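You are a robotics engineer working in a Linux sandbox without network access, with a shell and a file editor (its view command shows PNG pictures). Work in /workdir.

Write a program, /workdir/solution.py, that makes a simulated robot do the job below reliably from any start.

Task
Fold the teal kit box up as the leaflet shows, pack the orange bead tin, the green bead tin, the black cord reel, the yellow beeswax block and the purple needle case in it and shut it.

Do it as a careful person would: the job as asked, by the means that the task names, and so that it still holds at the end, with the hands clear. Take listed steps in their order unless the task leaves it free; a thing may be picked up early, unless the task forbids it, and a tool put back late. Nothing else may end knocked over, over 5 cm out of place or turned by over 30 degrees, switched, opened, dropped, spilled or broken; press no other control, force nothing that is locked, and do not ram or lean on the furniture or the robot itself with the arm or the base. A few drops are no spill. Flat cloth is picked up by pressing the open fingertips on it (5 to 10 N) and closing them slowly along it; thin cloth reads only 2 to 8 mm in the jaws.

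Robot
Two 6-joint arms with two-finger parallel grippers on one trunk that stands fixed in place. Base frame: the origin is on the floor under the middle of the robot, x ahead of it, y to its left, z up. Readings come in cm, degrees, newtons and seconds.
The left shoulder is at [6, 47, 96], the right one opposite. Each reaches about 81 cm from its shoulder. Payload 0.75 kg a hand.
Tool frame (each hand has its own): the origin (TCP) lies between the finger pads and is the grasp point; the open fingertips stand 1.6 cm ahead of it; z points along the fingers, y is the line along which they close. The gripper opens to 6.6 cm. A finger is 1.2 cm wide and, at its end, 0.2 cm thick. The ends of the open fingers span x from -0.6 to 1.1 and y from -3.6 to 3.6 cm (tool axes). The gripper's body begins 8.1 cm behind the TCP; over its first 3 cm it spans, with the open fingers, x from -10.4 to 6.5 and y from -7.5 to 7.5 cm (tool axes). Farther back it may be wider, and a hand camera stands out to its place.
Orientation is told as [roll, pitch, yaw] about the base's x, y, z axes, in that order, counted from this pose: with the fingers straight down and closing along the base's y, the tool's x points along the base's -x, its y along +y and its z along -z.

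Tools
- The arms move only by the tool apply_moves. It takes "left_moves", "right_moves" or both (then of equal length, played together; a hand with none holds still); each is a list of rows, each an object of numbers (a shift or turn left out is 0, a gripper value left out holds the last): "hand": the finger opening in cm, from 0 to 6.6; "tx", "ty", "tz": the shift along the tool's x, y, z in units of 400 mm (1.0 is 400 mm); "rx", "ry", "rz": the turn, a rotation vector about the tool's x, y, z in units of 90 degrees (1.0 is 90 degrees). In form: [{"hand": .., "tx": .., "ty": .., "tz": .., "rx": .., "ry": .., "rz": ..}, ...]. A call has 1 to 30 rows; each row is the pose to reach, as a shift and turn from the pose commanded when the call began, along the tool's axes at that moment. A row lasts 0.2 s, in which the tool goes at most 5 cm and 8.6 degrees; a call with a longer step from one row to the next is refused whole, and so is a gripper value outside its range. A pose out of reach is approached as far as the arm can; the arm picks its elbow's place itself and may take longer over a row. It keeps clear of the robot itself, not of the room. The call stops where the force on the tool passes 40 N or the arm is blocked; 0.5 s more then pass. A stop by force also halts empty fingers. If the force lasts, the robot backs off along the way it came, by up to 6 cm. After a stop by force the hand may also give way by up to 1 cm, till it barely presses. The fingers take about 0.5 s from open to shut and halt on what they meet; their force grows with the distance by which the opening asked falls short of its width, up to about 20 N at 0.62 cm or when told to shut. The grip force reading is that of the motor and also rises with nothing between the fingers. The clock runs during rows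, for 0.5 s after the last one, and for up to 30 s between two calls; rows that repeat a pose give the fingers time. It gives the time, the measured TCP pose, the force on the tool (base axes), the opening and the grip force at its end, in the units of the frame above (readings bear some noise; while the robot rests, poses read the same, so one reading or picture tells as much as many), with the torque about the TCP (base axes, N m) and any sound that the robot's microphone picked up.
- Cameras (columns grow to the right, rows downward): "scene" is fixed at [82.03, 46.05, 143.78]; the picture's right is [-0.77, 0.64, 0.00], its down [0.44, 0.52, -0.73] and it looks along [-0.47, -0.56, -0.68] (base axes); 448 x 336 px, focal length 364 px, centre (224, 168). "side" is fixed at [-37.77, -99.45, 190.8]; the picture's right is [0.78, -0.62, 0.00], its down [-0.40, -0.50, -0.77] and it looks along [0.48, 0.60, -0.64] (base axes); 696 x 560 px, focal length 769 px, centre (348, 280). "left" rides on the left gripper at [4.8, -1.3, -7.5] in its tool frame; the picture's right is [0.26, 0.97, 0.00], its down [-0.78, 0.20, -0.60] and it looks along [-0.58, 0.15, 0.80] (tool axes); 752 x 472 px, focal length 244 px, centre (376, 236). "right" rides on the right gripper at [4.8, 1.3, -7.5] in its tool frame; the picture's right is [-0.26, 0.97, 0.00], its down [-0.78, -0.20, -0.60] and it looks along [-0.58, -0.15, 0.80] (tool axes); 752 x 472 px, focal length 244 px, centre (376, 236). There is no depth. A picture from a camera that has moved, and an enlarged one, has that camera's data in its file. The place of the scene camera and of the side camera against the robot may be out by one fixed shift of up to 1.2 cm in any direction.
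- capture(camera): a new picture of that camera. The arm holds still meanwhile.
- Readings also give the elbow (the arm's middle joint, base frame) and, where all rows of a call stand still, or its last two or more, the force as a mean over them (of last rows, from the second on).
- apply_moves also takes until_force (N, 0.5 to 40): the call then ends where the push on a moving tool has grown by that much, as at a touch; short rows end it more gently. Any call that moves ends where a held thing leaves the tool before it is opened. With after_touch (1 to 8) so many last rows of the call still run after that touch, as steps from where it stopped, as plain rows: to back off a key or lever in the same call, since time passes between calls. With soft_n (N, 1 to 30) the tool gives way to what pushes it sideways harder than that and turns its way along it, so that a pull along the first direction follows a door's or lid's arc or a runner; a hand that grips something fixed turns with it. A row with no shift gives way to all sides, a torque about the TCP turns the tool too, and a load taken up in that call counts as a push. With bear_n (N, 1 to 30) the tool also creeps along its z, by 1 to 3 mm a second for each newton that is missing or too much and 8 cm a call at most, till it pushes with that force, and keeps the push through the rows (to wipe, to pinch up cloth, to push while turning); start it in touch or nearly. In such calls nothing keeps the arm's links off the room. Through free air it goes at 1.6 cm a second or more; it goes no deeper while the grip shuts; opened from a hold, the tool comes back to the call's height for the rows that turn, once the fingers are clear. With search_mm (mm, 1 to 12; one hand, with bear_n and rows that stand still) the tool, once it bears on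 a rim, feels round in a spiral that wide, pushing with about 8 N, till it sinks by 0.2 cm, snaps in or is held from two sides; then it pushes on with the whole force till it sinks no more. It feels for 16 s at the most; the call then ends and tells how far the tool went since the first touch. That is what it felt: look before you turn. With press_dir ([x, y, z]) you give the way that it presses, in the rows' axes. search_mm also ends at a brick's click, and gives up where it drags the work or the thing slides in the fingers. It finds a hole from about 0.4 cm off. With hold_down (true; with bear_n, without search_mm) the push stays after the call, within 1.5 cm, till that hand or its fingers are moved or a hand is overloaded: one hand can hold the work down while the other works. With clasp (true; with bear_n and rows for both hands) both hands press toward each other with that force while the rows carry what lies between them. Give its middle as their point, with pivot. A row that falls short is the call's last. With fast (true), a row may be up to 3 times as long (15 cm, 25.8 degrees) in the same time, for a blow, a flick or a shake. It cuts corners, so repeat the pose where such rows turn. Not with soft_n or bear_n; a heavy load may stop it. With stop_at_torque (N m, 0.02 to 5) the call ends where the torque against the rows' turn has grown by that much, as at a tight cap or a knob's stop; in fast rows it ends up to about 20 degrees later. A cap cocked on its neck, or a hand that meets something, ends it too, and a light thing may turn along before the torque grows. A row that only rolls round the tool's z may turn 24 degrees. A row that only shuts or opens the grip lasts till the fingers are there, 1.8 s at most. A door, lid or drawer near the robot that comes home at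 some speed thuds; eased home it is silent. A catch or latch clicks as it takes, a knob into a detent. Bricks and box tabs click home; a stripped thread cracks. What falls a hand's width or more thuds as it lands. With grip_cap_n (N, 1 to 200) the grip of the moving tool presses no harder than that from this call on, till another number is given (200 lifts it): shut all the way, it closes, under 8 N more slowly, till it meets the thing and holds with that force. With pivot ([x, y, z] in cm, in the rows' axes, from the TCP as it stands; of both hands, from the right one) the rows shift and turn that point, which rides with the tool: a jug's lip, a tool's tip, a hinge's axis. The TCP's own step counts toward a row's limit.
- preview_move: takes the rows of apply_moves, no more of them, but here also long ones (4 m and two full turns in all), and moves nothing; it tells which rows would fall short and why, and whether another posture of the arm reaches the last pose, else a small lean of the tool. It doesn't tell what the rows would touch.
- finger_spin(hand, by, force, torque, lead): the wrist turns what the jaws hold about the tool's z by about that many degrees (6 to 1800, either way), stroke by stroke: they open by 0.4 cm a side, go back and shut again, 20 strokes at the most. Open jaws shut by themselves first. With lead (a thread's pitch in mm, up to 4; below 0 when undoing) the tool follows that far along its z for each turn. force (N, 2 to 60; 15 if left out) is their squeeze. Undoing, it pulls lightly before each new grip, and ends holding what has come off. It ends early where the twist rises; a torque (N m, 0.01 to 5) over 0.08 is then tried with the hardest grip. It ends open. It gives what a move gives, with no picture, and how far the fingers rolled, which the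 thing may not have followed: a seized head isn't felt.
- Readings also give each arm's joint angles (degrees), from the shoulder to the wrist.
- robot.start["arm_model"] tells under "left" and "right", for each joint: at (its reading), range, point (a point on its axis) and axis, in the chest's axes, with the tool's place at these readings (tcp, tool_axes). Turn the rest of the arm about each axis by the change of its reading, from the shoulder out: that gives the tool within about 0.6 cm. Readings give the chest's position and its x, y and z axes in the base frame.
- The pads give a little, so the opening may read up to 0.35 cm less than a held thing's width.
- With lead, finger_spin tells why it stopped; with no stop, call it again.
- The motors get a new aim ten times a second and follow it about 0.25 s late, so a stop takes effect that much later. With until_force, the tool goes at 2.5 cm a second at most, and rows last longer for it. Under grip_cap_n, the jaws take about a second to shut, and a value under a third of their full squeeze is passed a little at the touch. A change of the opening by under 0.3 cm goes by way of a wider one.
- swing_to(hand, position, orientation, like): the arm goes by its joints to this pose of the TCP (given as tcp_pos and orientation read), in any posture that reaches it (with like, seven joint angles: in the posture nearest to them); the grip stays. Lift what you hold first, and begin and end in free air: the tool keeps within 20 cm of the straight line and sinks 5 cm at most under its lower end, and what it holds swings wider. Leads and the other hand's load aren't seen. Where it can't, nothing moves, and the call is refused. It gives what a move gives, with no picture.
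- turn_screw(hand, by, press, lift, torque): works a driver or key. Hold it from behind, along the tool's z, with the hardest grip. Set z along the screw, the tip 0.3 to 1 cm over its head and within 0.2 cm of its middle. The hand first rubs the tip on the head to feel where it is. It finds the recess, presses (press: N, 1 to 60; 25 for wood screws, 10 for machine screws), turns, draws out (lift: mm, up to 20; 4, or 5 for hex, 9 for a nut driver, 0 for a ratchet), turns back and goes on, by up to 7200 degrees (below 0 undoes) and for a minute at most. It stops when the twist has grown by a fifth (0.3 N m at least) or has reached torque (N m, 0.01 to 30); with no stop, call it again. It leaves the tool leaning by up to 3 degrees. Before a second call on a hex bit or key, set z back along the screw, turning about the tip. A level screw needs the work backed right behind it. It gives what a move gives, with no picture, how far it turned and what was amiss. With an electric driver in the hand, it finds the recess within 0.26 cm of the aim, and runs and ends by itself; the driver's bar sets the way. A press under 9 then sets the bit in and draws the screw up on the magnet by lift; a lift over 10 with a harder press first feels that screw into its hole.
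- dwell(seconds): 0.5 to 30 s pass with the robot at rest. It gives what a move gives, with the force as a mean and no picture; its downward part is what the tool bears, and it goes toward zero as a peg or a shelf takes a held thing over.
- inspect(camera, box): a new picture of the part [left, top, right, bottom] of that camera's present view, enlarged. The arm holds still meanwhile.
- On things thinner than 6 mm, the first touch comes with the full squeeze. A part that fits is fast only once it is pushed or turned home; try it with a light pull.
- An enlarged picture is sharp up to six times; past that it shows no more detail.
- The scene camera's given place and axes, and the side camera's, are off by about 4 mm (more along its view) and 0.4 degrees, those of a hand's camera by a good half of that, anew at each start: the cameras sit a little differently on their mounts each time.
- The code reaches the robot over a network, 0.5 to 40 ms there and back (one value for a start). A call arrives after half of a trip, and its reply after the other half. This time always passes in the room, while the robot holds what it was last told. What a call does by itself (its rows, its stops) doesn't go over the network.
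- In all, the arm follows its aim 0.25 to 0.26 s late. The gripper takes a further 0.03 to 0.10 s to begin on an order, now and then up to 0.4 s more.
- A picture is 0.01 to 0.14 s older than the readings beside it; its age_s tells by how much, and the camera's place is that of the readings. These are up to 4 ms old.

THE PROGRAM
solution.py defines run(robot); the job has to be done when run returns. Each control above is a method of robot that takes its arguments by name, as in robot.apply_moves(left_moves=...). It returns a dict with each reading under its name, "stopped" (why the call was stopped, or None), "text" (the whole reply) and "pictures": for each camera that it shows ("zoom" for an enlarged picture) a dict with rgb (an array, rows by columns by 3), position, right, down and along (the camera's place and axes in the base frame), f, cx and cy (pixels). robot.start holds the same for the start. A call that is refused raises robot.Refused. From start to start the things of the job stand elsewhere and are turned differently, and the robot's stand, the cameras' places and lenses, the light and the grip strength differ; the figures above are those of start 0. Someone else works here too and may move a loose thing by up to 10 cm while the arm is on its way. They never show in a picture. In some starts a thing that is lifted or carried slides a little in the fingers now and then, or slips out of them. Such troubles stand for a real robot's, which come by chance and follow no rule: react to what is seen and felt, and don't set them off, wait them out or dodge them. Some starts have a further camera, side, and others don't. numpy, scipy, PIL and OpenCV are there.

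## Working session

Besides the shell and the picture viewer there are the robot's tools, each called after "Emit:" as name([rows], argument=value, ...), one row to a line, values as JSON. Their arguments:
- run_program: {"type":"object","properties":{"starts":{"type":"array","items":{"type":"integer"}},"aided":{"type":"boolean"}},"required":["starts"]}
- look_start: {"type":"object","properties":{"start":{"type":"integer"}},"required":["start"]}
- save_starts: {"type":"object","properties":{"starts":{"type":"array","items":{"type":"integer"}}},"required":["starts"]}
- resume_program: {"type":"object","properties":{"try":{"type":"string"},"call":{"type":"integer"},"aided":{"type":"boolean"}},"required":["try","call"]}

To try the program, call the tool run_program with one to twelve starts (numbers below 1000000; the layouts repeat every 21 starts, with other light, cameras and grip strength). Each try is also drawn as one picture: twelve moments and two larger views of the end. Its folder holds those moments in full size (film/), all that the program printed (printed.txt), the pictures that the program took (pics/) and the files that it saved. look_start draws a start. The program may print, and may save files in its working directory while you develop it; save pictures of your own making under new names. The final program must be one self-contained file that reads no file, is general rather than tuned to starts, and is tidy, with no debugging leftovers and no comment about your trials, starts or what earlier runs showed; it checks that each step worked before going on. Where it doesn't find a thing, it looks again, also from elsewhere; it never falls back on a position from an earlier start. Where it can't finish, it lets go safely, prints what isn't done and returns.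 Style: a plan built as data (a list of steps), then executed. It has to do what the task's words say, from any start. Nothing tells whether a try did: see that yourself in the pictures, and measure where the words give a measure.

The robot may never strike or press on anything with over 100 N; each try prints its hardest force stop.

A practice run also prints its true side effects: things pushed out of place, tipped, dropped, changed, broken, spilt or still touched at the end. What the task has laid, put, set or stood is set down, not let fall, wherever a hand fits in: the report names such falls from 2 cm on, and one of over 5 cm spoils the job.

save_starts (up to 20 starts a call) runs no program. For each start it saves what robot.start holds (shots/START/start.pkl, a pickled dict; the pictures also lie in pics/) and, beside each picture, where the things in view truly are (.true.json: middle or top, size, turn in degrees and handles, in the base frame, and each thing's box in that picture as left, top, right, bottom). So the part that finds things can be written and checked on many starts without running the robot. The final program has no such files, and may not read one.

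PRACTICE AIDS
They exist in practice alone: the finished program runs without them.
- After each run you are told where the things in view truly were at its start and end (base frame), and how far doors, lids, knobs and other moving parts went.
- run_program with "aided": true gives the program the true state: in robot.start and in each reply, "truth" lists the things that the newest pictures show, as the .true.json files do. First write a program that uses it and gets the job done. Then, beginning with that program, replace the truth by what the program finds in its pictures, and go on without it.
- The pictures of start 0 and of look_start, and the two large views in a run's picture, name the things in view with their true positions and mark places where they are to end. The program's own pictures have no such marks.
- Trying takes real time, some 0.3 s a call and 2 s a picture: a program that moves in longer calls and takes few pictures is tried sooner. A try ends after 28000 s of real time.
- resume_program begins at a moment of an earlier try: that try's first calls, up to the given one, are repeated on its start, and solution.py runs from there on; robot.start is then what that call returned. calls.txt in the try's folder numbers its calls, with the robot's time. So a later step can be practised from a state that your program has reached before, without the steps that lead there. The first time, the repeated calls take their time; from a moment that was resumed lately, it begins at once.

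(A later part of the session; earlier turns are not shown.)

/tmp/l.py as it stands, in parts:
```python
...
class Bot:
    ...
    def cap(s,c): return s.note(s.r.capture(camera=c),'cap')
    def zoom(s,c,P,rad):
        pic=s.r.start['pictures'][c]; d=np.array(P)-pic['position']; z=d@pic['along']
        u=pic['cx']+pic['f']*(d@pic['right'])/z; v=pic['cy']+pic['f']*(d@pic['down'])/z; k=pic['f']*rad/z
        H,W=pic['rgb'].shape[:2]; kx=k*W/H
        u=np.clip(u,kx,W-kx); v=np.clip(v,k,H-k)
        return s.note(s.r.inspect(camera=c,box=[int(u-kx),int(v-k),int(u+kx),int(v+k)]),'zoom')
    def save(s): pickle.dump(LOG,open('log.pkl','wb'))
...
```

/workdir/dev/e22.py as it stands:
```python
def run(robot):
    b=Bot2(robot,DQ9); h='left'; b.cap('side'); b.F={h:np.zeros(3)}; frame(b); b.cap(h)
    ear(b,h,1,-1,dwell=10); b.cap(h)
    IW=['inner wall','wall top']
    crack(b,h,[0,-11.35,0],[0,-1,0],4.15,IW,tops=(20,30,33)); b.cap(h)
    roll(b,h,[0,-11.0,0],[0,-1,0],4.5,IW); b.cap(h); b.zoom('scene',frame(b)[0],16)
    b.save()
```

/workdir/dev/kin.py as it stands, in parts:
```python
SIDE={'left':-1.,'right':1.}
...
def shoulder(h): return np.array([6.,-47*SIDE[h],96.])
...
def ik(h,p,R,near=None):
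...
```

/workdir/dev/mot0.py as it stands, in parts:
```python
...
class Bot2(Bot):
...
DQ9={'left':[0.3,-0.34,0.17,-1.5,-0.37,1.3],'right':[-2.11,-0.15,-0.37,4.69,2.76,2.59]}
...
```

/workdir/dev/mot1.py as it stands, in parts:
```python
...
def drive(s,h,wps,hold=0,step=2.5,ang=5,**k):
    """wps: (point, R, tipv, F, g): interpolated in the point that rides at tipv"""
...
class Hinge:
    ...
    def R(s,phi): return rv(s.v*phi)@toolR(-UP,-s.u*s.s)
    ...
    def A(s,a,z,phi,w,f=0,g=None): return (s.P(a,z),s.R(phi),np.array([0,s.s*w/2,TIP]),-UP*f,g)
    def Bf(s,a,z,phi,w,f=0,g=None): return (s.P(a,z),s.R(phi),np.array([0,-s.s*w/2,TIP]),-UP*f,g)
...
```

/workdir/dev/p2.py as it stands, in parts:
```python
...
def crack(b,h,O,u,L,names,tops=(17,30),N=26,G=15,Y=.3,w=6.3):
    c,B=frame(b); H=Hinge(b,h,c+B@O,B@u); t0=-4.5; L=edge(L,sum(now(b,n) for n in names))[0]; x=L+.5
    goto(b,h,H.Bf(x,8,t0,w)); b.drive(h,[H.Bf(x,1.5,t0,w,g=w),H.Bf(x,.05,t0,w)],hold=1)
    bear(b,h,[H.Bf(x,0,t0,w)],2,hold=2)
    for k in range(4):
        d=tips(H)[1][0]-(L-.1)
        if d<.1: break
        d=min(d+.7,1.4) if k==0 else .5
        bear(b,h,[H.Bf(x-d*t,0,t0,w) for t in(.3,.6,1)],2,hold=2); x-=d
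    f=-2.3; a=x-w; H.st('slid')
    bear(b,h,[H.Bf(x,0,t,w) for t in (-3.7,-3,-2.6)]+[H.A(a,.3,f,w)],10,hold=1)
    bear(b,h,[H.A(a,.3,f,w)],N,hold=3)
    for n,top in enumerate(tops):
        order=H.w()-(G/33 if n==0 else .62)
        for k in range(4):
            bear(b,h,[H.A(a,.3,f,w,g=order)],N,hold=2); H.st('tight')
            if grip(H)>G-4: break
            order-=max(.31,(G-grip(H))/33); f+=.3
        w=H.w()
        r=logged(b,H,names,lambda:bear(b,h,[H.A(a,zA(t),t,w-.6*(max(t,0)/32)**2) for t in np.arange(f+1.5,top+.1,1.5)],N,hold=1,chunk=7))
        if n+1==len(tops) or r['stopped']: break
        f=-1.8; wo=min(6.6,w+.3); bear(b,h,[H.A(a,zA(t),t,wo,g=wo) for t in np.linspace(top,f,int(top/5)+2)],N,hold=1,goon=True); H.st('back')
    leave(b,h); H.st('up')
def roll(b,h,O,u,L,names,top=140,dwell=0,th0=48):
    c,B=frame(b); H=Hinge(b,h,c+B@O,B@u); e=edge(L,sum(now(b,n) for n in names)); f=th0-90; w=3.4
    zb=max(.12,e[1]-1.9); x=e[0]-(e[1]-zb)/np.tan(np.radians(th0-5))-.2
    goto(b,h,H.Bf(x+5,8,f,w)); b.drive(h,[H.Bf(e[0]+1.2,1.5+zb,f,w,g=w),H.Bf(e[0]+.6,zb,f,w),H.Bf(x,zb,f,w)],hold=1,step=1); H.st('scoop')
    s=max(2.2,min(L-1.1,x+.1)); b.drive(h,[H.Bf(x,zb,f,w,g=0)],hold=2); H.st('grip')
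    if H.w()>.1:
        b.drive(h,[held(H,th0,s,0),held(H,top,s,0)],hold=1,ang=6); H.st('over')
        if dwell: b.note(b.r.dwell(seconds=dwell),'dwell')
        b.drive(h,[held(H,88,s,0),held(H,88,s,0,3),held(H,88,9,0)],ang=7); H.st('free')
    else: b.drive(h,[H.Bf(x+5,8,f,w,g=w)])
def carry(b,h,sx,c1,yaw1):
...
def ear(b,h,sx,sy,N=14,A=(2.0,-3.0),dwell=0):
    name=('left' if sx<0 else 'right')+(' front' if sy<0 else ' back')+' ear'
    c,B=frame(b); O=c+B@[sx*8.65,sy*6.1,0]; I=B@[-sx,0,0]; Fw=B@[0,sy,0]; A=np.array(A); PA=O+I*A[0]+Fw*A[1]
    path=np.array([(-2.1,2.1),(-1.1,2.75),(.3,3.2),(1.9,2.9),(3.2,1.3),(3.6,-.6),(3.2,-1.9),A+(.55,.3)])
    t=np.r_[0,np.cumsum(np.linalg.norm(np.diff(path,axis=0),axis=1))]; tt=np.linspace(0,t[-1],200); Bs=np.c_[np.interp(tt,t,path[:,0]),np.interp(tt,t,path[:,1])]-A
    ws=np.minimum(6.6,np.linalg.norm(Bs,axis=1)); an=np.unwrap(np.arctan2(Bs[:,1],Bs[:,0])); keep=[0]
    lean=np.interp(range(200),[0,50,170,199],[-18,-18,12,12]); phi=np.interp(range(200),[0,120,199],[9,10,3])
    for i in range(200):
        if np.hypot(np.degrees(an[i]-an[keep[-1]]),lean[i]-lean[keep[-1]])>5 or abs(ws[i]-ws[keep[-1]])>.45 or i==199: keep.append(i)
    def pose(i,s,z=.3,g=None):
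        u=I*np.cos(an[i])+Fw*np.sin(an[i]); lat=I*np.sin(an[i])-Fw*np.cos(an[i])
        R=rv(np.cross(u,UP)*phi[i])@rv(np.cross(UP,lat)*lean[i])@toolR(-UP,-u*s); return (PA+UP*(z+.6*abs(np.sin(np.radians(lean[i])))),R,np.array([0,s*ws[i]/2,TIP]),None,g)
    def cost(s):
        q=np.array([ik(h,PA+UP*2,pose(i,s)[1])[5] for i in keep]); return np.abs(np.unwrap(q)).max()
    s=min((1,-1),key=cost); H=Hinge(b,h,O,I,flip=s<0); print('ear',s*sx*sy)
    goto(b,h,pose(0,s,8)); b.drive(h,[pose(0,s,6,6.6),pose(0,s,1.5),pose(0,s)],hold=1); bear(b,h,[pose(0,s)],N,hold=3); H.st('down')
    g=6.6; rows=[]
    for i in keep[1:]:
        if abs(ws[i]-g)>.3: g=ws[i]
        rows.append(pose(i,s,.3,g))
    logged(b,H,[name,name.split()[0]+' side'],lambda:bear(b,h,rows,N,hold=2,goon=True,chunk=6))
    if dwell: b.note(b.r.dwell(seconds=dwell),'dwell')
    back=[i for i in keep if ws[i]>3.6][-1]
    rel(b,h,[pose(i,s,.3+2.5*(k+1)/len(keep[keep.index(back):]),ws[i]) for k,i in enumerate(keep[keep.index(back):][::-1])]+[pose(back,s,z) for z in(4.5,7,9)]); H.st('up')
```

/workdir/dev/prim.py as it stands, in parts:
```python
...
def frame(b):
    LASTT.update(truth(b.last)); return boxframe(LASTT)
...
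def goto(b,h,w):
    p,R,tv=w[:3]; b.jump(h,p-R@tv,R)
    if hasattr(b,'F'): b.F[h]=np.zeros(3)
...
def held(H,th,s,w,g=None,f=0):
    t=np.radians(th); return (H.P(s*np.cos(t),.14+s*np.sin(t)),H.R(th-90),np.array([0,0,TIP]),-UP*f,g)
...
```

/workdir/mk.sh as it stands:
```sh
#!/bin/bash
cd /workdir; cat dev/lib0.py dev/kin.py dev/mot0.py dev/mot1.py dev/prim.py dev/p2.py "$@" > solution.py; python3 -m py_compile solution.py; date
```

Emit:
resume_program(try="029_start9", call=162, aided=true)

```text
start 9: the program crashed; ended at 424 s after 41 calls; force stops 1, the hardest at 46 N; side effects: none; picture: runs/030_start9/film.png
truly, at the start (base frame, cm): teal kit box middle [37.9, 7.4, 74.1], turned -82.0 degrees; orange bead tin middle [39.0, -19.6, 75.0], turned 92.0 degrees; teal kit box inside top [38.1, 7.4, 74.3], turned -82.0 degrees; green bead tin middle [28.4, -14.0, 75.0], turned 93.0 degrees; black cord reel middle [47.0, -20.6, 75.1], turned -157.0 degrees; yellow beeswax block middle [52.5, -11.2, 74.9], turned -32.0 degrees; purple needle case middle [38.1, -11.8, 74.8], turned -72.0 degrees; teal kit box front wall middle [29.4, 6.2, 74.1], turned to -0.0 degrees (shut 90.0, open 0.0); teal kit box wall top middle [27.0, 5.8, 74.1], turned to -0.0 degrees (shut 90.0, open 0.0); teal kit box right side middle [39.4, -3.4, 74.1], turned to 0.0 degrees (shut 90.0, open 0.0); teal kit box inner wall middle [24.5, 5.5, 74.1], turned to 0.0 degrees (shut 90.0, open 0.0); teal kit box right front ear middle [30.7, -4.5, 74.1], turned to -0.0 degrees (shut 90.0, open 0.0); teal kit box back wall middle [46.4, 8.5, 74.1], turned to -0.0 degrees (shut 90.0, open 0.0); teal kit box left side middle [36.4, 18.1, 74.1], turned to 0.0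 degrees (shut 90.0, open 0.0); teal kit box left front ear middle [27.7, 16.8, 74.1], turned to -0.0 degrees (shut 90.0, open 0.0); teal kit box right back ear middle [47.8, -2.2, 74.1], turned to 0.0 degrees (shut 90.0, open 0.0)
truly, at the end (base frame, cm): teal kit box middle [46.4, 20.2, 74.2], turned -134.0 degrees; orange bead tin middle [39.0, -19.6, 75.0], turned 92.0 degrees; teal kit box inside top [46.5, 20.1, 74.3], turned -134.0 degrees; green bead tin middle [28.4, -14.0, 75.0], turned 93.0 degrees; black cord reel middle [47.0, -20.6, 75.1], turned -157.0 degrees; yellow beeswax block middle [52.5, -11.2, 74.9], turned -32.0 degrees; purple needle case middle [37.1, -14.1, 74.8], turned -39.0 degrees; teal kit box inner wall middle [36.6, 29.5, 74.7], turned to -0.7 degrees (shut 90.0, open 0.0); teal kit box wall top middle [38.4, 27.8, 74.2], turned to 11.2 degrees (shut 90.0, open 0.0); teal kit box front wall middle [40.2, 26.1, 74.2], turned to -0.4 degrees (shut 90.0, open 0.0); teal kit box left front ear middle [45.8, 29.5, 76.6], turned to 73.5 degrees (shut 90.0, open 0.0); teal kit box right front ear middle [37.2, 20.1, 76.8], turned to 80.1 degrees (shut 90.0, open 0.0); red warp roller middle [47.8, 44.1, 77.0], turned -90.0 degrees; green cloth roller middle [47.8, 51.3, 77.0], turned -90.0 degrees; teal kit box right side middle [40.2, 13.7, 76.3], turned to 78.8 degrees (shut 90.0, open 0.0); teal kit box left side middle [52.5, 26.7, 76.3], turned to 83.5 degrees (shut 90.0, open 0.0)
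truly, parts that move: teal kit box front wall turns from 90 (shut) to 0 (open) degrees: -0 at the start, -0.9 to 0.3 on the way, -0.4 at the end; teal kit box wall top turns from 90 (shut) to 0 (open) degrees: -0 at the start, -0 to 33.8 on the way, 11.2 at the end; teal kit box right side turns from 90 (shut) to 0 (open) degrees: 0 at the start, 0 to 139.6 on the way, 78.8 at the end; teal kit box inner wall turns from 90 (shut) to 0 (open) degrees: 0 at the start, -1.4 to 14.5 on the way, -0.7 at the end; teal kit box right front ear turns from 90 (shut) to 0 (open) degrees: -0 at the start, -7 to 135.4 on the way, 80.1 at the end; teal kit box back wall turns from 90 (shut) to 0 (open) degrees: -0 at the start, -0.3 to 0.3 on the way, -0 at the end; teal kit box left side turns from 90 (shut) to 0 (open) degrees: 0 at the start, 0 to 89.5 on the way, 83.5 at the end; teal kit box left front ear turns from 90 (shut) to 0 (open) degrees: -0 at the start, -0 to 74.3 on the way, 73.5 at the end
1, 0.58] B [-1.94, 1.55] F [-1.0, 17.0] w 6.48 0.1 LS84 RS80 LF74 RF41 RB72 WT5 IW-1 | [45.6, 23.2, 74.1] y-131.0 t0
right front ear 46/80(w6.06 g0) 93/86(w4.05 g0) 126/85(w1.50 g0) 135/84(w0.78 g0)
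11 up A [1.9, 6.95] B [3.28, 7.57] F [1.0, -5.0] w 3.57 0.0 LS84 RS79 LF74 RF80 RB72 WT5 IW-1 | [44.9, 22.8, 74.1] y-130.0 t0
16 slid A [-2.22, 0.53] B [4.04, 0.16] F [2.0, -1.0] w 6.27 0.1 LS84 RS79 LF74 RF80 LB75 WT5 IW-1 | [45.0, 22.7, 74.2] y-130.0 t0
19 tight A [-2.7, 0.31] B [3.45, 0.05] F [15.0, 30.0] w 6.15 13.1 LS84 RS79 LF74 RF80 LB75 WT5 IW-1 | [45.3, 22.5, 74.2] y-130.0 t0
inner wall 6/13(w6.06 g11) 12/22(w5.91 g6) 12/22(w5.91 g6)
23 back A [-2.78, 0.31] B [3.46, 0.13] F [8.0, 26.0] w 6.24 0.0 LS84 RS79 LF74 RF80 LB75 WT6 IW-1 | [45.4, 22.5, 74.2] y-130.0 t0
24 tight A [-2.79, 0.31] B [3.33, 0.11] F [12.0, 32.0] w 6.12 16.7 LS84 RS79 LF74 RF80 LB75 WT6 IW-1 | [45.4, 22.5, 74.2] y-130.0 t0
inner wall 6/13(w6.06 g14) 12/22(w5.91 g9) 14/34(w5.70 g2) 14/34(w5.70 g2)
29 back A [-2.79, 0.28] B [3.41, 0.06] F [9.0, 31.0] w 6.21 0.0 LS84 RS79 LF74 RF80 LB75 WT12 IW-1 | [45.4, 22.5, 74.2] y-130.0 t0
30 tight A [-2.78, 0.28] B [3.24, 0.03] F [11.0, 28.0] w 6.03 16.3 LS84 RS79 LF74 RF80 LB75 WT12 IW-1 | [45.4, 22.5, 74.2] y-130.0 t0
inner wall 5/20(w5.94 g13) 10/30(w5.76 g7) -1/12(w5.31 g0) -1/12(w5.28 g0)
35 up A [-2.27, 5.34] B [3.15, 9.1] F [0.0, -4.0] w 6.6 0.1 LS84 RS79 LF74 RF80 LB75 WT12 IW-1 | [45.4, 22.5, 74.2] y-130.0 t0
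STOPPED stopped in row 11 (left hand): the force on the tool passed its limit at 46 N (the readings are from after the stop); the commanded pose is now the measured one
38 scoop A [3.02, 2.46] B [5.58, 0.23] F [3.0, 8.0] w 3.39 0.0 LS84 RS79 LF74 RF80 WT12 IW-1 | [45.4, 22.5, 74.2] y-130.0 t0
39 grip A [2.01, 1.26] B [2.01, 1.26] F [2.0, 4.0] w 0.0 26.0 LS84 RS79 LF74 RF80 WT11 IW-1 | [46.4, 20.3, 74.2] y-133.0 t0
Traceback (most recent call last):
  File "solution.py", line 324, in run
    roll(b,h,[0,-11.0,0],[0,-1,0],4.5,IW); b.cap(h); b.zoom('scene',frame(b)[0],16)
                                                     ~~~~~~^^^^^^^^^^^^^^^^^^^^^^^^
  File "solution.py", line 51, in zoom
    pic=s.r.start['pictures'][c]; d=np.array(P)-pic['position']; z=d@pic['along']
        ~~~~~~~~~~~~~~~~~~~~~^^^
KeyError: 'scene'
```

```bash
cd /workdir; python3 - <<'E'
s=open('dev/p2.py').read()
s=s.replace("VERB=[]\n",'''VERB=[]
def blockpts(xs,ys,zs): return [(x,y,z) for x in xs for y in ys for z in zs]
BODY=np.array(blockpts((-2.7,1.9),(-7.6,0,7.6),(-7.1,-9.9))+blockpts((4,6.6),(-3.3,3.3),(-6.8,-9.3))+blockpts((-11.9,-8),(-2.7,2.7),(-9.2,-13.6))+blockpts((-4.3,2.5),(-3,3),(-14,-18,-23)))
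QLO=np.radians([-170,-100,5,-172,-102,-172]); QHI=np.radians([170,67,175,172,123,172])
def margin(h,poses):
    m=9.; q0=None; why=''
    for P,R,tv,*_ in poses:
        p=P-R@tv; q=ik(h,p,R,q0)
        if q is None: return -99,'reach'
        if q0 is not None and abs(q-q0).max()>2.5: return -50,'wrap'
        q0=q; X=p+BODY@R.T
        c={'joint':np.degrees(min((q-QLO).min(),(QHI-q).min()))/5,'reach':57-np.linalg.norm(p-R[:,2]*HAND-shoulder(h)),'platform':np.maximum(X[:,0]-20.5,X[:,2]-83.5).min(),'leaflet':np.maximum(65+(X[:,2]-74)*.3-X[:,0],X[:,1]-22).min(),'mat':np.maximum(np.maximum(38-X[:,0],37-X[:,1]),X[:,2]-83).min()}
        k=min(c,key=c.get)
        if c[k]<m: m,why=c[k],k
    return m,why
def flip(H,fn):
    out=[]
    for s in (1,-1): H.s=s; out.append((*margin(H.h,fn()),s))
    m,why,H.s=max(out); print('flip',[(round(a,1),w) for a,w,_ in out])
    if m<0: raise RuntimeError('no room')
''')
s=s.replace("    goto(b,h,H.Bf(x,8,t0,w)); b.drive(h,[H.Bf(x,1.5","    flip(H,lambda:[H.A(x-w,z,t,w) for z in(0,8) for t in (-4,15,max(tops))])\n    goto(b,h,H.Bf(x,8,t0,w)); b.drive(h,[H.Bf(x,1.5")
s=s.replace("    goto(b,h,H.Bf(x+5,8,f,w));","    flip(H,lambda:[H.Bf(x+3,6,f,w),H.Bf(e[0]+1,0,f,w)]+[held(H,t,2.5,0) for t in(48,70,90,115,top)])\n    goto(b,h,H.Bf(x+3,6,f,w));").replace("H.Bf(x+5,8,f,w,g=w)","H.Bf(x+3,6,f,w,g=w)")
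s=s.replace("s=min((1,-1),key=cost); H=Hinge(b,h,O,I,flip=s<0); print('ear',s*sx*sy)","H=Hinge(b,h,O,I); flip(H,lambda:[pose(i,H.s) for i in keep]); s=H.s")
s+='''
def run(robot):
    b=Bot2(robot,DQ9); b.F={h:np.zeros(3) for h in SIDE}; b.cap('side'); frame(b); b.cap('left')
    try: main(b,'left')
    finally: b.save()
def view(b,P=None,rad=15,cam='scene'):
    if cam not in b.r.start['pictures']: b.r.start['pictures'][cam]=b.cap(cam)['pictures'][cam]
    b.zoom(cam,frame(b)[0] if P is None else P,rad)
'''
open('dev/p2.py','w').write(s)
E
cat > dev/e23.py <<'E'
def main(b,h):
    IW=['inner wall','wall top']
    roll(b,h,[0,-11.0,0],[0,-1,0],4.5,IW); b.cap(h); view(b)
E
./mk.sh dev/e23.py;  tail -8 runs/030_start9/calls.txt
```

```text
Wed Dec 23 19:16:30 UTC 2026
196 413.0 s apply_moves
197 414.9 s apply_moves
198 415.0 s capture
199 418.3 s swing_to
200 421.0 s apply_moves
201 422.1 s apply_moves
202 423.6 s apply_moves
203 423.6 s capture
```

```bash
cd /workdir && ls && ls dev && cat mk.sh && cat dev/lib0.py dev/kin.py
```

```text
__pycache__
dev
mk.sh
pics
runs
shots
solution.py
start0
e1.py
e10.py
e11.py
e12.py
e13.py
e14.py
e15.py
e16.py
e17.py
e18.py
e19.py
e2.py
e20.py
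e21.py
e22.py
e23.py
e3.py
e4.py
e5.py
e6.py
e7.py
e8.py
e9.py
fit1.py
fit2.py
fit3.py
fit4.py
fit5.py
fit6.py
grid.py
kin.py
lib0.py
maps.py
mont.py
mot0.py
mot1.py
p2.py
prim.py
rect.py
show.py
#!/bin/bash
cd /workdir; cat dev/lib0.py dev/kin.py dev/mot0.py dev/mot1.py dev/prim.py dev/p2.py "$@" > solution.py; python3 -m py_compile solution.py; date
import numpy as np, pickle, time
from scipy.spatial.transform import Rotation as Rot
R0=np.diag([-1.,1,-1])
def rpy2R(o): return Rot.from_euler('xyz',o,degrees=True).as_matrix()@R0
def R2rpy(R): return Rot.from_matrix(R@R0).as_euler('xyz',degrees=True)
def rv(v): return Rot.from_rotvec(np.radians(np.asarray(v,float))).as_matrix()
def f1(v,n=2): return np.round(np.asarray(v,float),n).tolist()
LOG=[]
class Bot:
    def __init__(s,robot):
        s.r=robot; s.last=robot.start
        s.cmd={h:(np.array(robot.start[h+'_tcp_pos']),rpy2R(robot.start[h+'_orientation'])) for h in('left','right')}
        s.n=0
    def pose(s,h): return np.array(s.last[h+'_tcp_pos']),rpy2R(s.last[h+'_orientation'])
    def note(s,r,tag):
        s.n+=1
        if 'left_tcp_pos' in r: s.last=r
        LOG.append((s.n,tag,{k:v for k,v in r.items() if k not in('pictures','text')},dict(s.cmd)))
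        return r
    def swing(s,h,p,R,**k):
        r=s.r.swing_to(hand=h,position=f1(p,3),orientation=f1(R2rpy(R),3),**k)
        s.cmd[h]=(np.array(p,float),R); return s.note(r,'swing')
    def rows(s,h,poses):
        p0,Rc=s.cmd[h]; out=[]
        for q in poses:
            t=Rc.T@(np.array(q[0])-p0)/40; w=Rot.from_matrix(Rc.T@q[1]).as_rotvec()/(np.pi/2)
            row=dict(tx=t[0],ty=t[1],tz=t[2],rx=w[0],ry=w[1],rz=w[2])
            if len(q)>2 and q[2] is not None: row['hand']=q[2]
            out.append({k:float(v) for k,v in row.items()})
        return out
    def play(s,h,poses,**k):
        for i in range(0,len(poses),30):
            ps=poses[i:i+30]
            r=s.r.apply_moves(**{h+'_moves':s.rows(h,ps)},**k)
            s.cmd[h]=(np.array(ps[-1][0],float),ps[-1][1]); s.note(r,'play')
            if r['stopped']: print('STOPPED',r['stopped']); break
        return r
    def line(s,a,b,step=2.5,ang=7,g=None):
        w=Rot.from_matrix(a[1].T@b[1]).as_rotvec()
        n=int(max(1,np.ceil(np.linalg.norm(np.array(b[0])-a[0])/step),np.ceil(np.degrees(np.linalg.norm(w))/ang)))
        return [(np.array(a[0])+(np.array(b[0])-a[0])*(i/n),a[1]@Rot.from_rotvec(w*i/n).as_matrix(),g) for i in range(1,n+1)]
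    def go(s,h,p,R=None,g=None,step=2.5,hold=0,**k):
        if R is None: R=s.cmd[h][1]
        ps=s.line(s.cmd[h],(p,R),step,g=g); ps+=[ps[-1]]*hold
        return s.play(h,ps,**k)
    def show(s,h,tag=''):
        p,R=s.pose(h); pc,Rc=s.cmd[h]
        print(s.n,tag,h[0],'t',s.last['time'],'p',f1(p),'err',f1(p-pc),'rerr',f1(np.degrees(Rot.from_matrix(R@Rc.T).as_rotvec()),1),'F',s.last[h+'_contact_force'],'w',s.last[h+'_gripper_width'])
    def cap(s,c): return s.note(s.r.capture(camera=c),'cap')
    def zoom(s,c,P,rad):
        pic=s.r.start['pictures'][c]; d=np.array(P)-pic['position']; z=d@pic['along']
        u=pic['cx']+pic['f']*(d@pic['right'])/z; v=pic['cy']+pic['f']*(d@pic['down'])/z; k=pic['f']*rad/z
        H,W=pic['rgb'].shape[:2]; kx=k*W/H
        u=np.clip(u,kx,W-kx); v=np.clip(v,k,H-k)
        return s.note(s.r.inspect(camera=c,box=[int(u-kx),int(v-k),int(u+kx),int(v+k)]),'zoom')
    def save(s): pickle.dump(LOG,open('log.pkl','wb'))
def truth(r): return {t['name'].replace('teal kit box ',''):t for t in r.get('truth',[])}
def boxframe(T):
    b=T['teal kit box']; return np.array([b['centre'][0],b['centre'][1],74.0]),rv([0,0,b['yaw']])
SH={'left side':'LS','right side':'RS','left front ear':'LF','right front ear':'RF','left back ear':'LB','right back ear':'RB','front wall':'FW','wall top':'WT','inner wall':'IW','back wall':'BW','lid':'LID','left lid wing':'LW','right lid wing':'RW','lid flap':'FL'}
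def angs(r):
    T=truth(r); s=' '.join('%s%.0f'%(v,T[k]['now']) for k,v in SH.items() if k in T and abs(T[k]['now'])>0.5)
    if 'teal kit box' in T: b=T['teal kit box']; s+=' | %s y%s t%s'%(b['centre'],b['yaw'],b['tilt'])
    return s
def toolR(z,y):
    z=np.array(z,float); z/=np.linalg.norm(z); y=np.array(y,float); y-=z*(y@z); y/=np.linalg.norm(y)
    return np.column_stack([np.cross(y,z),y,z])
def tr(b,h,tag=''):
    p,R=b.pose(h); pc,Rc=b.cmd[h]; snd=[l for l in b.last['text'].split('\n') if 'sound' in l or 'hear' in l]
    print(b.n,tag,h[0],f1(p),'e',f1(p-pc),'F',b.last[h+'_contact_force'],'w',b.last[h+'_gripper_width'],angs(b.last),*snd)
SIDE={'left':-1.,'right':1.}
UPPER=np.array([5.955,0,30.]); FORE=30.0; HAND=19.97
MT=np.array([[0,0,1.],[0,1,0],[-1,0,0]])
def rx(a): c,s=np.cos(a),np.sin(a); return np.array([[1,0,0],[0,c,-s],[0,s,c]])
def ry(a): c,s=np.cos(a),np.sin(a); return np.array([[c,0,s],[0,1,0],[-s,0,c]])
def rz(a): c,s=np.cos(a),np.sin(a); return np.array([[c,-s,0],[s,c,0],[0,0,1]])
def shoulder(h): return np.array([6.,-47*SIDE[h],96.])
def chain(h,q):
    S=shoulder(h); A=rz(q[0]); B=A@ry(q[1]); E=S+B@UPPER; C=B@ry(q[2]-np.pi/2); Wr=E+C[:,0]*FORE
    D=C@rx(q[3]); F=D@ry(q[4]); G=F@rx(q[5])
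    return Wr+G[:,0]*HAND,G@MT,np.array([S,S,E,Wr,Wr,Wr]),np.array([A[:,2],A[:,1],A[:,1],C[:,0],D[:,1],F[:,0]])
def fk(h,q): return chain(h,q)[:2]
def wrap(a): return (a+np.pi)%(2*np.pi)-np.pi
def ik(h,p,R,near=None):
    w=np.asarray(p)-R[:,2]*HAND-shoulder(h); r=np.hypot(w[0],w[1]); d=np.hypot(r,w[2]); L=np.linalg.norm(UPPER); off=np.arctan2(UPPER[0],UPPER[2])
    if d>L+FORE: return None
    q0=np.arctan2(w[1],w[0])
    q1=np.arctan2(r,w[2])-np.arccos((L*L+d*d-FORE*FORE)/(2*L*d))-off
    q2=np.pi-np.arccos((L*L+FORE*FORE-d*d)/(2*L*FORE))+off
    M=(rz(q0)@ry(q1+q2-np.pi/2)).T@R@MT.T
    q4=np.arccos(np.clip(M[0,0],-1,1)); q3=np.arctan2(M[1,0],-M[2,0]); q5=np.arctan2(M[0,1],M[0,2])
    a=np.array([q0,q1,q2,q3,q4,q5]); b=np.array([q0,q1,q2,wrap(q3+np.pi),-q4,wrap(q5+np.pi)])
    if near is not None and abs(b[3]-near[3])<abs(a[3]-near[3]): return b
    return a
def qread(h,r):
    j=np.radians(r[h+'_joint angles'])[[0,1,3,4,5,6]]; s=SIDE[h]; return j*[s,1,1,s,1,s]
def jac(h,q):
    p,R,O,Z=chain(h,q); return np.vstack([np.cross(Z,p-O).T,Z.T])
```

```bash
cd /workdir && cat dev/mot0.py dev/mot1.py dev/prim.py
```

```text
FRIC=np.radians([.27,.79,.44,.13,.1,.32])
def sag(h,q):
    p,R,O,Z=chain(h,q); g=np.array([0,0,-1.])
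    M=[(.8,(O[1]+O[2])/2,1),(.7,O[2]+(O[3]-O[2])*.55,2),(.75,O[3]+R[:,2]*7-R[:,0]*1,5)]
    return np.radians([0,.17,.18,1.1,.3,0])*np.array([sum(m*Z[j]@np.cross(P-O[j],g) for m,P,last in M if j<=last) for j in range(6)])*.0981
class Bot2(Bot):
    def __init__(s,robot,dq):
        Bot.__init__(s,robot); s.dq={h:np.radians(dq[h]) for h in SIDE}; s.dir={h:np.zeros(6) for h in SIDE}; s.qd={h:s.qm(h) for h in SIDE}; s.des={h:s.true(h) for h in SIDE}
    def qm(s,h): return ik(h,*s.pose(h),near=qread(h,s.last))+s.dq[h]
    def true(s,h): return fk(h,s.qm(h))
    def comp(s,h,p,R):
        q=ik(h,p,R,s.qd[h]); s.dir[h]=np.clip(s.dir[h]+wrap(q-s.qd[h])/np.radians(.15),-1,1); s.qd[h]=q; s.des[h]=(np.array(p),R)
        return fk(h,q-s.dq[h]+FRIC*s.dir[h]-sag(h,q))
    def jump(s,h,p,R):
        q=ik(h,p,R); s.qd[h]=s.qm(h); sg=np.array([SIDE[h],1,1,SIDE[h],1,SIDE[h]])
        return s.swing(h,*s.comp(h,p,R),like=f1(np.degrees(np.insert(q*sg,2,0))))
    def path(s,h,wps,step=1.2,hold=1,**k):
        ps=[]; a=s.des[h]
        for w in wps:
            w=(np.array(w[0],float),w[1] if len(w)>1 and w[1] is not None else a[1],w[2] if len(w)>2 else None)
            ps+=s.line(a,w,step,5,w[2]); a=w
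        ps=[(*s.comp(h,p,R),g) for p,R,g in ps]; ps+=[ps[-1]]*hold
        r=s.play(h,ps,**k)
        if r['stopped']: s.cmd[h]=s.pose(h); s.qd[h]=s.qm(h); s.des[h]=s.true(h); s.dir[h]*=0
        return r
def tt(b,h,c,B,tipv,tag=''):
    p,R=b.true(h); pd,Rd=b.des[h]; snd=[l for l in b.last['text'].split('\n') if 'sound' in l or 'hear' in l]
    print(b.n,tag,h[0],f1(B.T@(p+R@tipv-c)),'e',f1(B.T@(p+R@tipv-pd-Rd@tipv)),'F',f1(B.T@b.last[h+'_contact_force'],0),'w',b.last[h+'_gripper_width'],angs(b.last),*snd)
DQ9={'left':[0.3,-0.34,0.17,-1.5,-0.37,1.3],'right':[-2.11,-0.15,-0.37,4.69,2.76,2.59]}
KJ=np.array([80,160,240,60,200,10.])
def fpath(s,h,wps,tipv,hold=0,**k):
    ps=[]
    for w in wps:
        p,R,F=w[:3]; g=w[3] if len(w)>3 else None
        q=ik(h,np.array(p)-R@tipv,R,s.qd[h]); s.dir[h]=np.clip(s.dir[h]+wrap(q-s.qd[h])/np.radians(.15),-1,1); s.qd[h]=q; s.des[h]=fk(h,q)
        _,_,O,Z=chain(h,q); tau=np.array([Z[j]@np.cross(p-O[j],F) for j in range(6)])/100
        ps.append((*fk(h,q-s.dq[h]+FRIC*s.dir[h]-sag(h,q)+tau/KJ),g))
    r=s.play(h,ps+[ps[-1]]*hold,**k)
    if r['stopped']: s.cmd[h]=s.pose(h); s.qd[h]=s.qm(h); s.des[h]=s.true(h); s.dir[h]*=0
    return r
Bot2.fpath=fpath
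TIP=1.69
def unit(v): v=np.asarray(v,float); return v/np.linalg.norm(v)
UP=np.array([0,0,1.])
def drive(s,h,wps,hold=0,step=2.5,ang=5,**k):
    """wps: (point, R, tipv, F, g): interpolated in the point that rides at tipv"""
    if not hasattr(s,'F'): s.F={a:np.zeros(3) for a in SIDE}
    ps=[]; p0,Ra=s.des[h]; Fa=s.F[h]
    for w in wps:
        P,Rb,tv,Fb,g=w[:5]; Fb=np.zeros(3) if Fb is None else np.array(Fb,float); P0=p0+Ra@tv
        rot=Rot.from_matrix(Ra.T@Rb).as_rotvec()
        n=int(max(1,np.ceil(np.linalg.norm(P-P0)/step),np.ceil(np.degrees(np.linalg.norm(rot))/ang),np.ceil(np.linalg.norm(Fb-Fa)/6)))
        for i in range(1,n+1):
            t=i/n; R=Ra@Rot.from_rotvec(rot*t).as_matrix(); p=P0+(P-P0)*t; F=Fa+(Fb-Fa)*t
            q=ik(h,p-R@tv,R,s.qd[h]); s.dir[h]=np.clip(s.dir[h]+wrap(q-s.qd[h])/np.radians(.15),-1,1); s.qd[h]=q
            _,_,O,Z=chain(h,q); tau=np.array([Z[j]@np.cross(p-O[j],F) for j in range(6)])/100
            if np.linalg.norm(F)>1: s.dir[h][1:3]=np.clip(tau[1:3]/.6,-1,1)
            ps.append((*fk(h,q-s.dq[h]+FRIC*s.dir[h]-sag(h,q)+tau/KJ),g))
        p0,Ra,Fa=P-Rb@tv,Rb,Fb
    s.des[h]=(p0,Ra); s.F[h]=Fa
    r=s.play(h,ps+[ps[-1]]*hold,**k)
    if r['stopped']: s.cmd[h]=s.pose(h); s.qd[h]=s.qm(h); s.des[h]=s.true(h); s.dir[h]*=0; s.F[h]=np.zeros(3)
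    return r
Bot2.drive=drive
class Hinge:
    def __init__(s,b,h,O,u,flip=None):
        s.b,s.h,s.O,s.u=b,h,np.array(O,float),unit(u); s.v=np.cross(s.u,UP); s.s=1
        if flip is None:
            q=ik(h,s.O+UP*2,s.R(0)); flip=abs(q[5])>np.pi/2
        if flip: s.s=-1
    def R(s,phi): return rv(s.v*phi)@toolR(-UP,-s.u*s.s)
    def P(s,a,z): return s.O+s.u*a+UP*z
    def A(s,a,z,phi,w,f=0,g=None): return (s.P(a,z),s.R(phi),np.array([0,s.s*w/2,TIP]),-UP*f,g)
    def Bf(s,a,z,phi,w,f=0,g=None): return (s.P(a,z),s.R(phi),np.array([0,-s.s*w/2,TIP]),-UP*f,g)
    def st(s,tag=''):
        b,h=s.b,s.h; p,R=b.true(h); w=b.last[h+'_gripper_width']; M=np.array([s.u,UP])
        A=M@(p+R@[0,s.s*w/2,TIP]-s.O); Bt=M@(p+R@[0,-s.s*w/2,TIP]-s.O); F=M@b.last[h+'_contact_force']
        snd=[l for l in b.last['text'].split('\n') if 'sound' in l or 'hear' in l]
        print(b.n,tag,'A',f1(A),'B',f1(Bt),'F',f1(F,0),'w',w,b.last[h+'_gripper_force'],angs(b.last),*snd)
    def w(s): return s.b.last[s.h+'_gripper_width']
zA=lambda phi:.28+.2*np.sin(np.radians(max(phi,0)))
LASTT={}
def frame(b):
    LASTT.update(truth(b.last)); return boxframe(LASTT)
def now(b,name):
    LASTT.update(truth(b.last)); return LASTT[name]['now']
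def goto(b,h,w):
    p,R,tv=w[:3]; b.jump(h,p-R@tv,R)
    if hasattr(b,'F'): b.F[h]=np.zeros(3)
def drag(b,h,at,c1,yaw1,press=7):
    c,B=frame(b); B1=rv([0,0,yaw1]); c1=np.array([*c1,74.]); P=c+B@[*at,0]; P1=c1+B1@[*at,0]; turn=B1@B.T
    cands=[B@toolR(-UP,[np.cos(a),np.sin(a),0]) for a in np.arange(4)*np.pi/2]
    R=min(cands,key=lambda R:max(abs(ik(h,P+UP*2,R)[5]),abs(ik(h,P1+UP*2,turn@R)[5])))
    tv=np.array([0,0,TIP]); goto(b,h,(P+UP*8,R,tv))
    b.drive(h,[(P+UP*1.5,R,tv,None,5),(P+UP*.5,R,tv,None,None),(P+UP*.28,R,tv,-UP*press,None),(P1+UP*.28,turn@R,tv,-UP*press,None)],hold=1,step=2)
    b.drive(h,[(P1+UP*.4,turn@R,tv,None,None),(P1+UP*9,turn@R,tv,None,None)]); b.cap(h); print('drag',c1,yaw1,angs(b.last))
def ratchet(b,H,L,name,a=-1.2,press=8,top=22,goal=35,t0=-3):
    h=H.h; w=min(6.6,L-a+.45)
    goto(b,h,H.A(a,8,t0,w)); b.cap(h)
    b.drive(h,[H.A(a,1.5,t0,w,g=w),H.A(a,.5,t0,w),H.A(a,.28,t0,w,press)],hold=1); out=[]
    wc=w-.6
    for k in range(6):
        b.drive(h,[H.A(a,.28,t0,wc,press,0)],hold=2,grip_cap_n=9); w1=H.w()
        out.append('[%.0f F%.0f w%.2f'%(now(b,name),b.last[h+'_contact_force'][2],w1))
        if k==0: w0=w1
        if now(b,name)>goal: break
        b.drive(h,[H.A(a,zA(f),f,w1,press,w1-.36) for f in np.arange(t0,top+1,2.5)],grip_cap_n=200)
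        out.append('%.0f g%.0f w%.2f]'%(now(b,name),b.last[h+'_gripper_force'],H.w()))
        wo=min(6.6,w1+.5)
        b.drive(h,[H.A(a,zA(top),top,wo,press,wo)]*2+[H.A(a,.28,t0,wo,press)],ang=7)
        wc=min(w1,L*np.cos(np.radians(now(b,name)))-a)
    print(name,*out)
    b.drive(h,[H.A(a,.28,0,w1+.6,press,w1+.6),H.A(a,.5,0,w1+.6),H.A(a,6,0,w1+.6)],grip_cap_n=200); H.st('up')
def held(H,th,s,w,g=None,f=0):
    t=np.radians(th); return (H.P(s*np.cos(t),.14+s*np.sin(t)),H.R(th-90),np.array([0,0,TIP]),-UP*f,g)
def upright(b,H,name,th0=70,over=106,s=1.5):
    h=H.h
    b.drive(h,[held(H,th0,6.5,5.6,5.6),held(H,th0,s,5.6)],hold=1); H.st('around')
    b.drive(h,[held(H,th0,s,0,0)],hold=2); H.st('grip')
    b.drive(h,[held(H,over,s,0)],hold=1,ang=4); H.st('over')
    b.drive(h,[held(H,over,s,0,3.0),held(H,92,s,0),held(H,92,7,0)]); H.st('up')
def fold(b,h,O,u,L,name,**k):
    c,B=frame(b); H=Hinge(b,h,c+B@O,B@u); ratchet(b,H,L,name,**k)
    c,B=frame(b); H.O=c+B@O
    if now(b,name)>25: upright(b,H,name)
```

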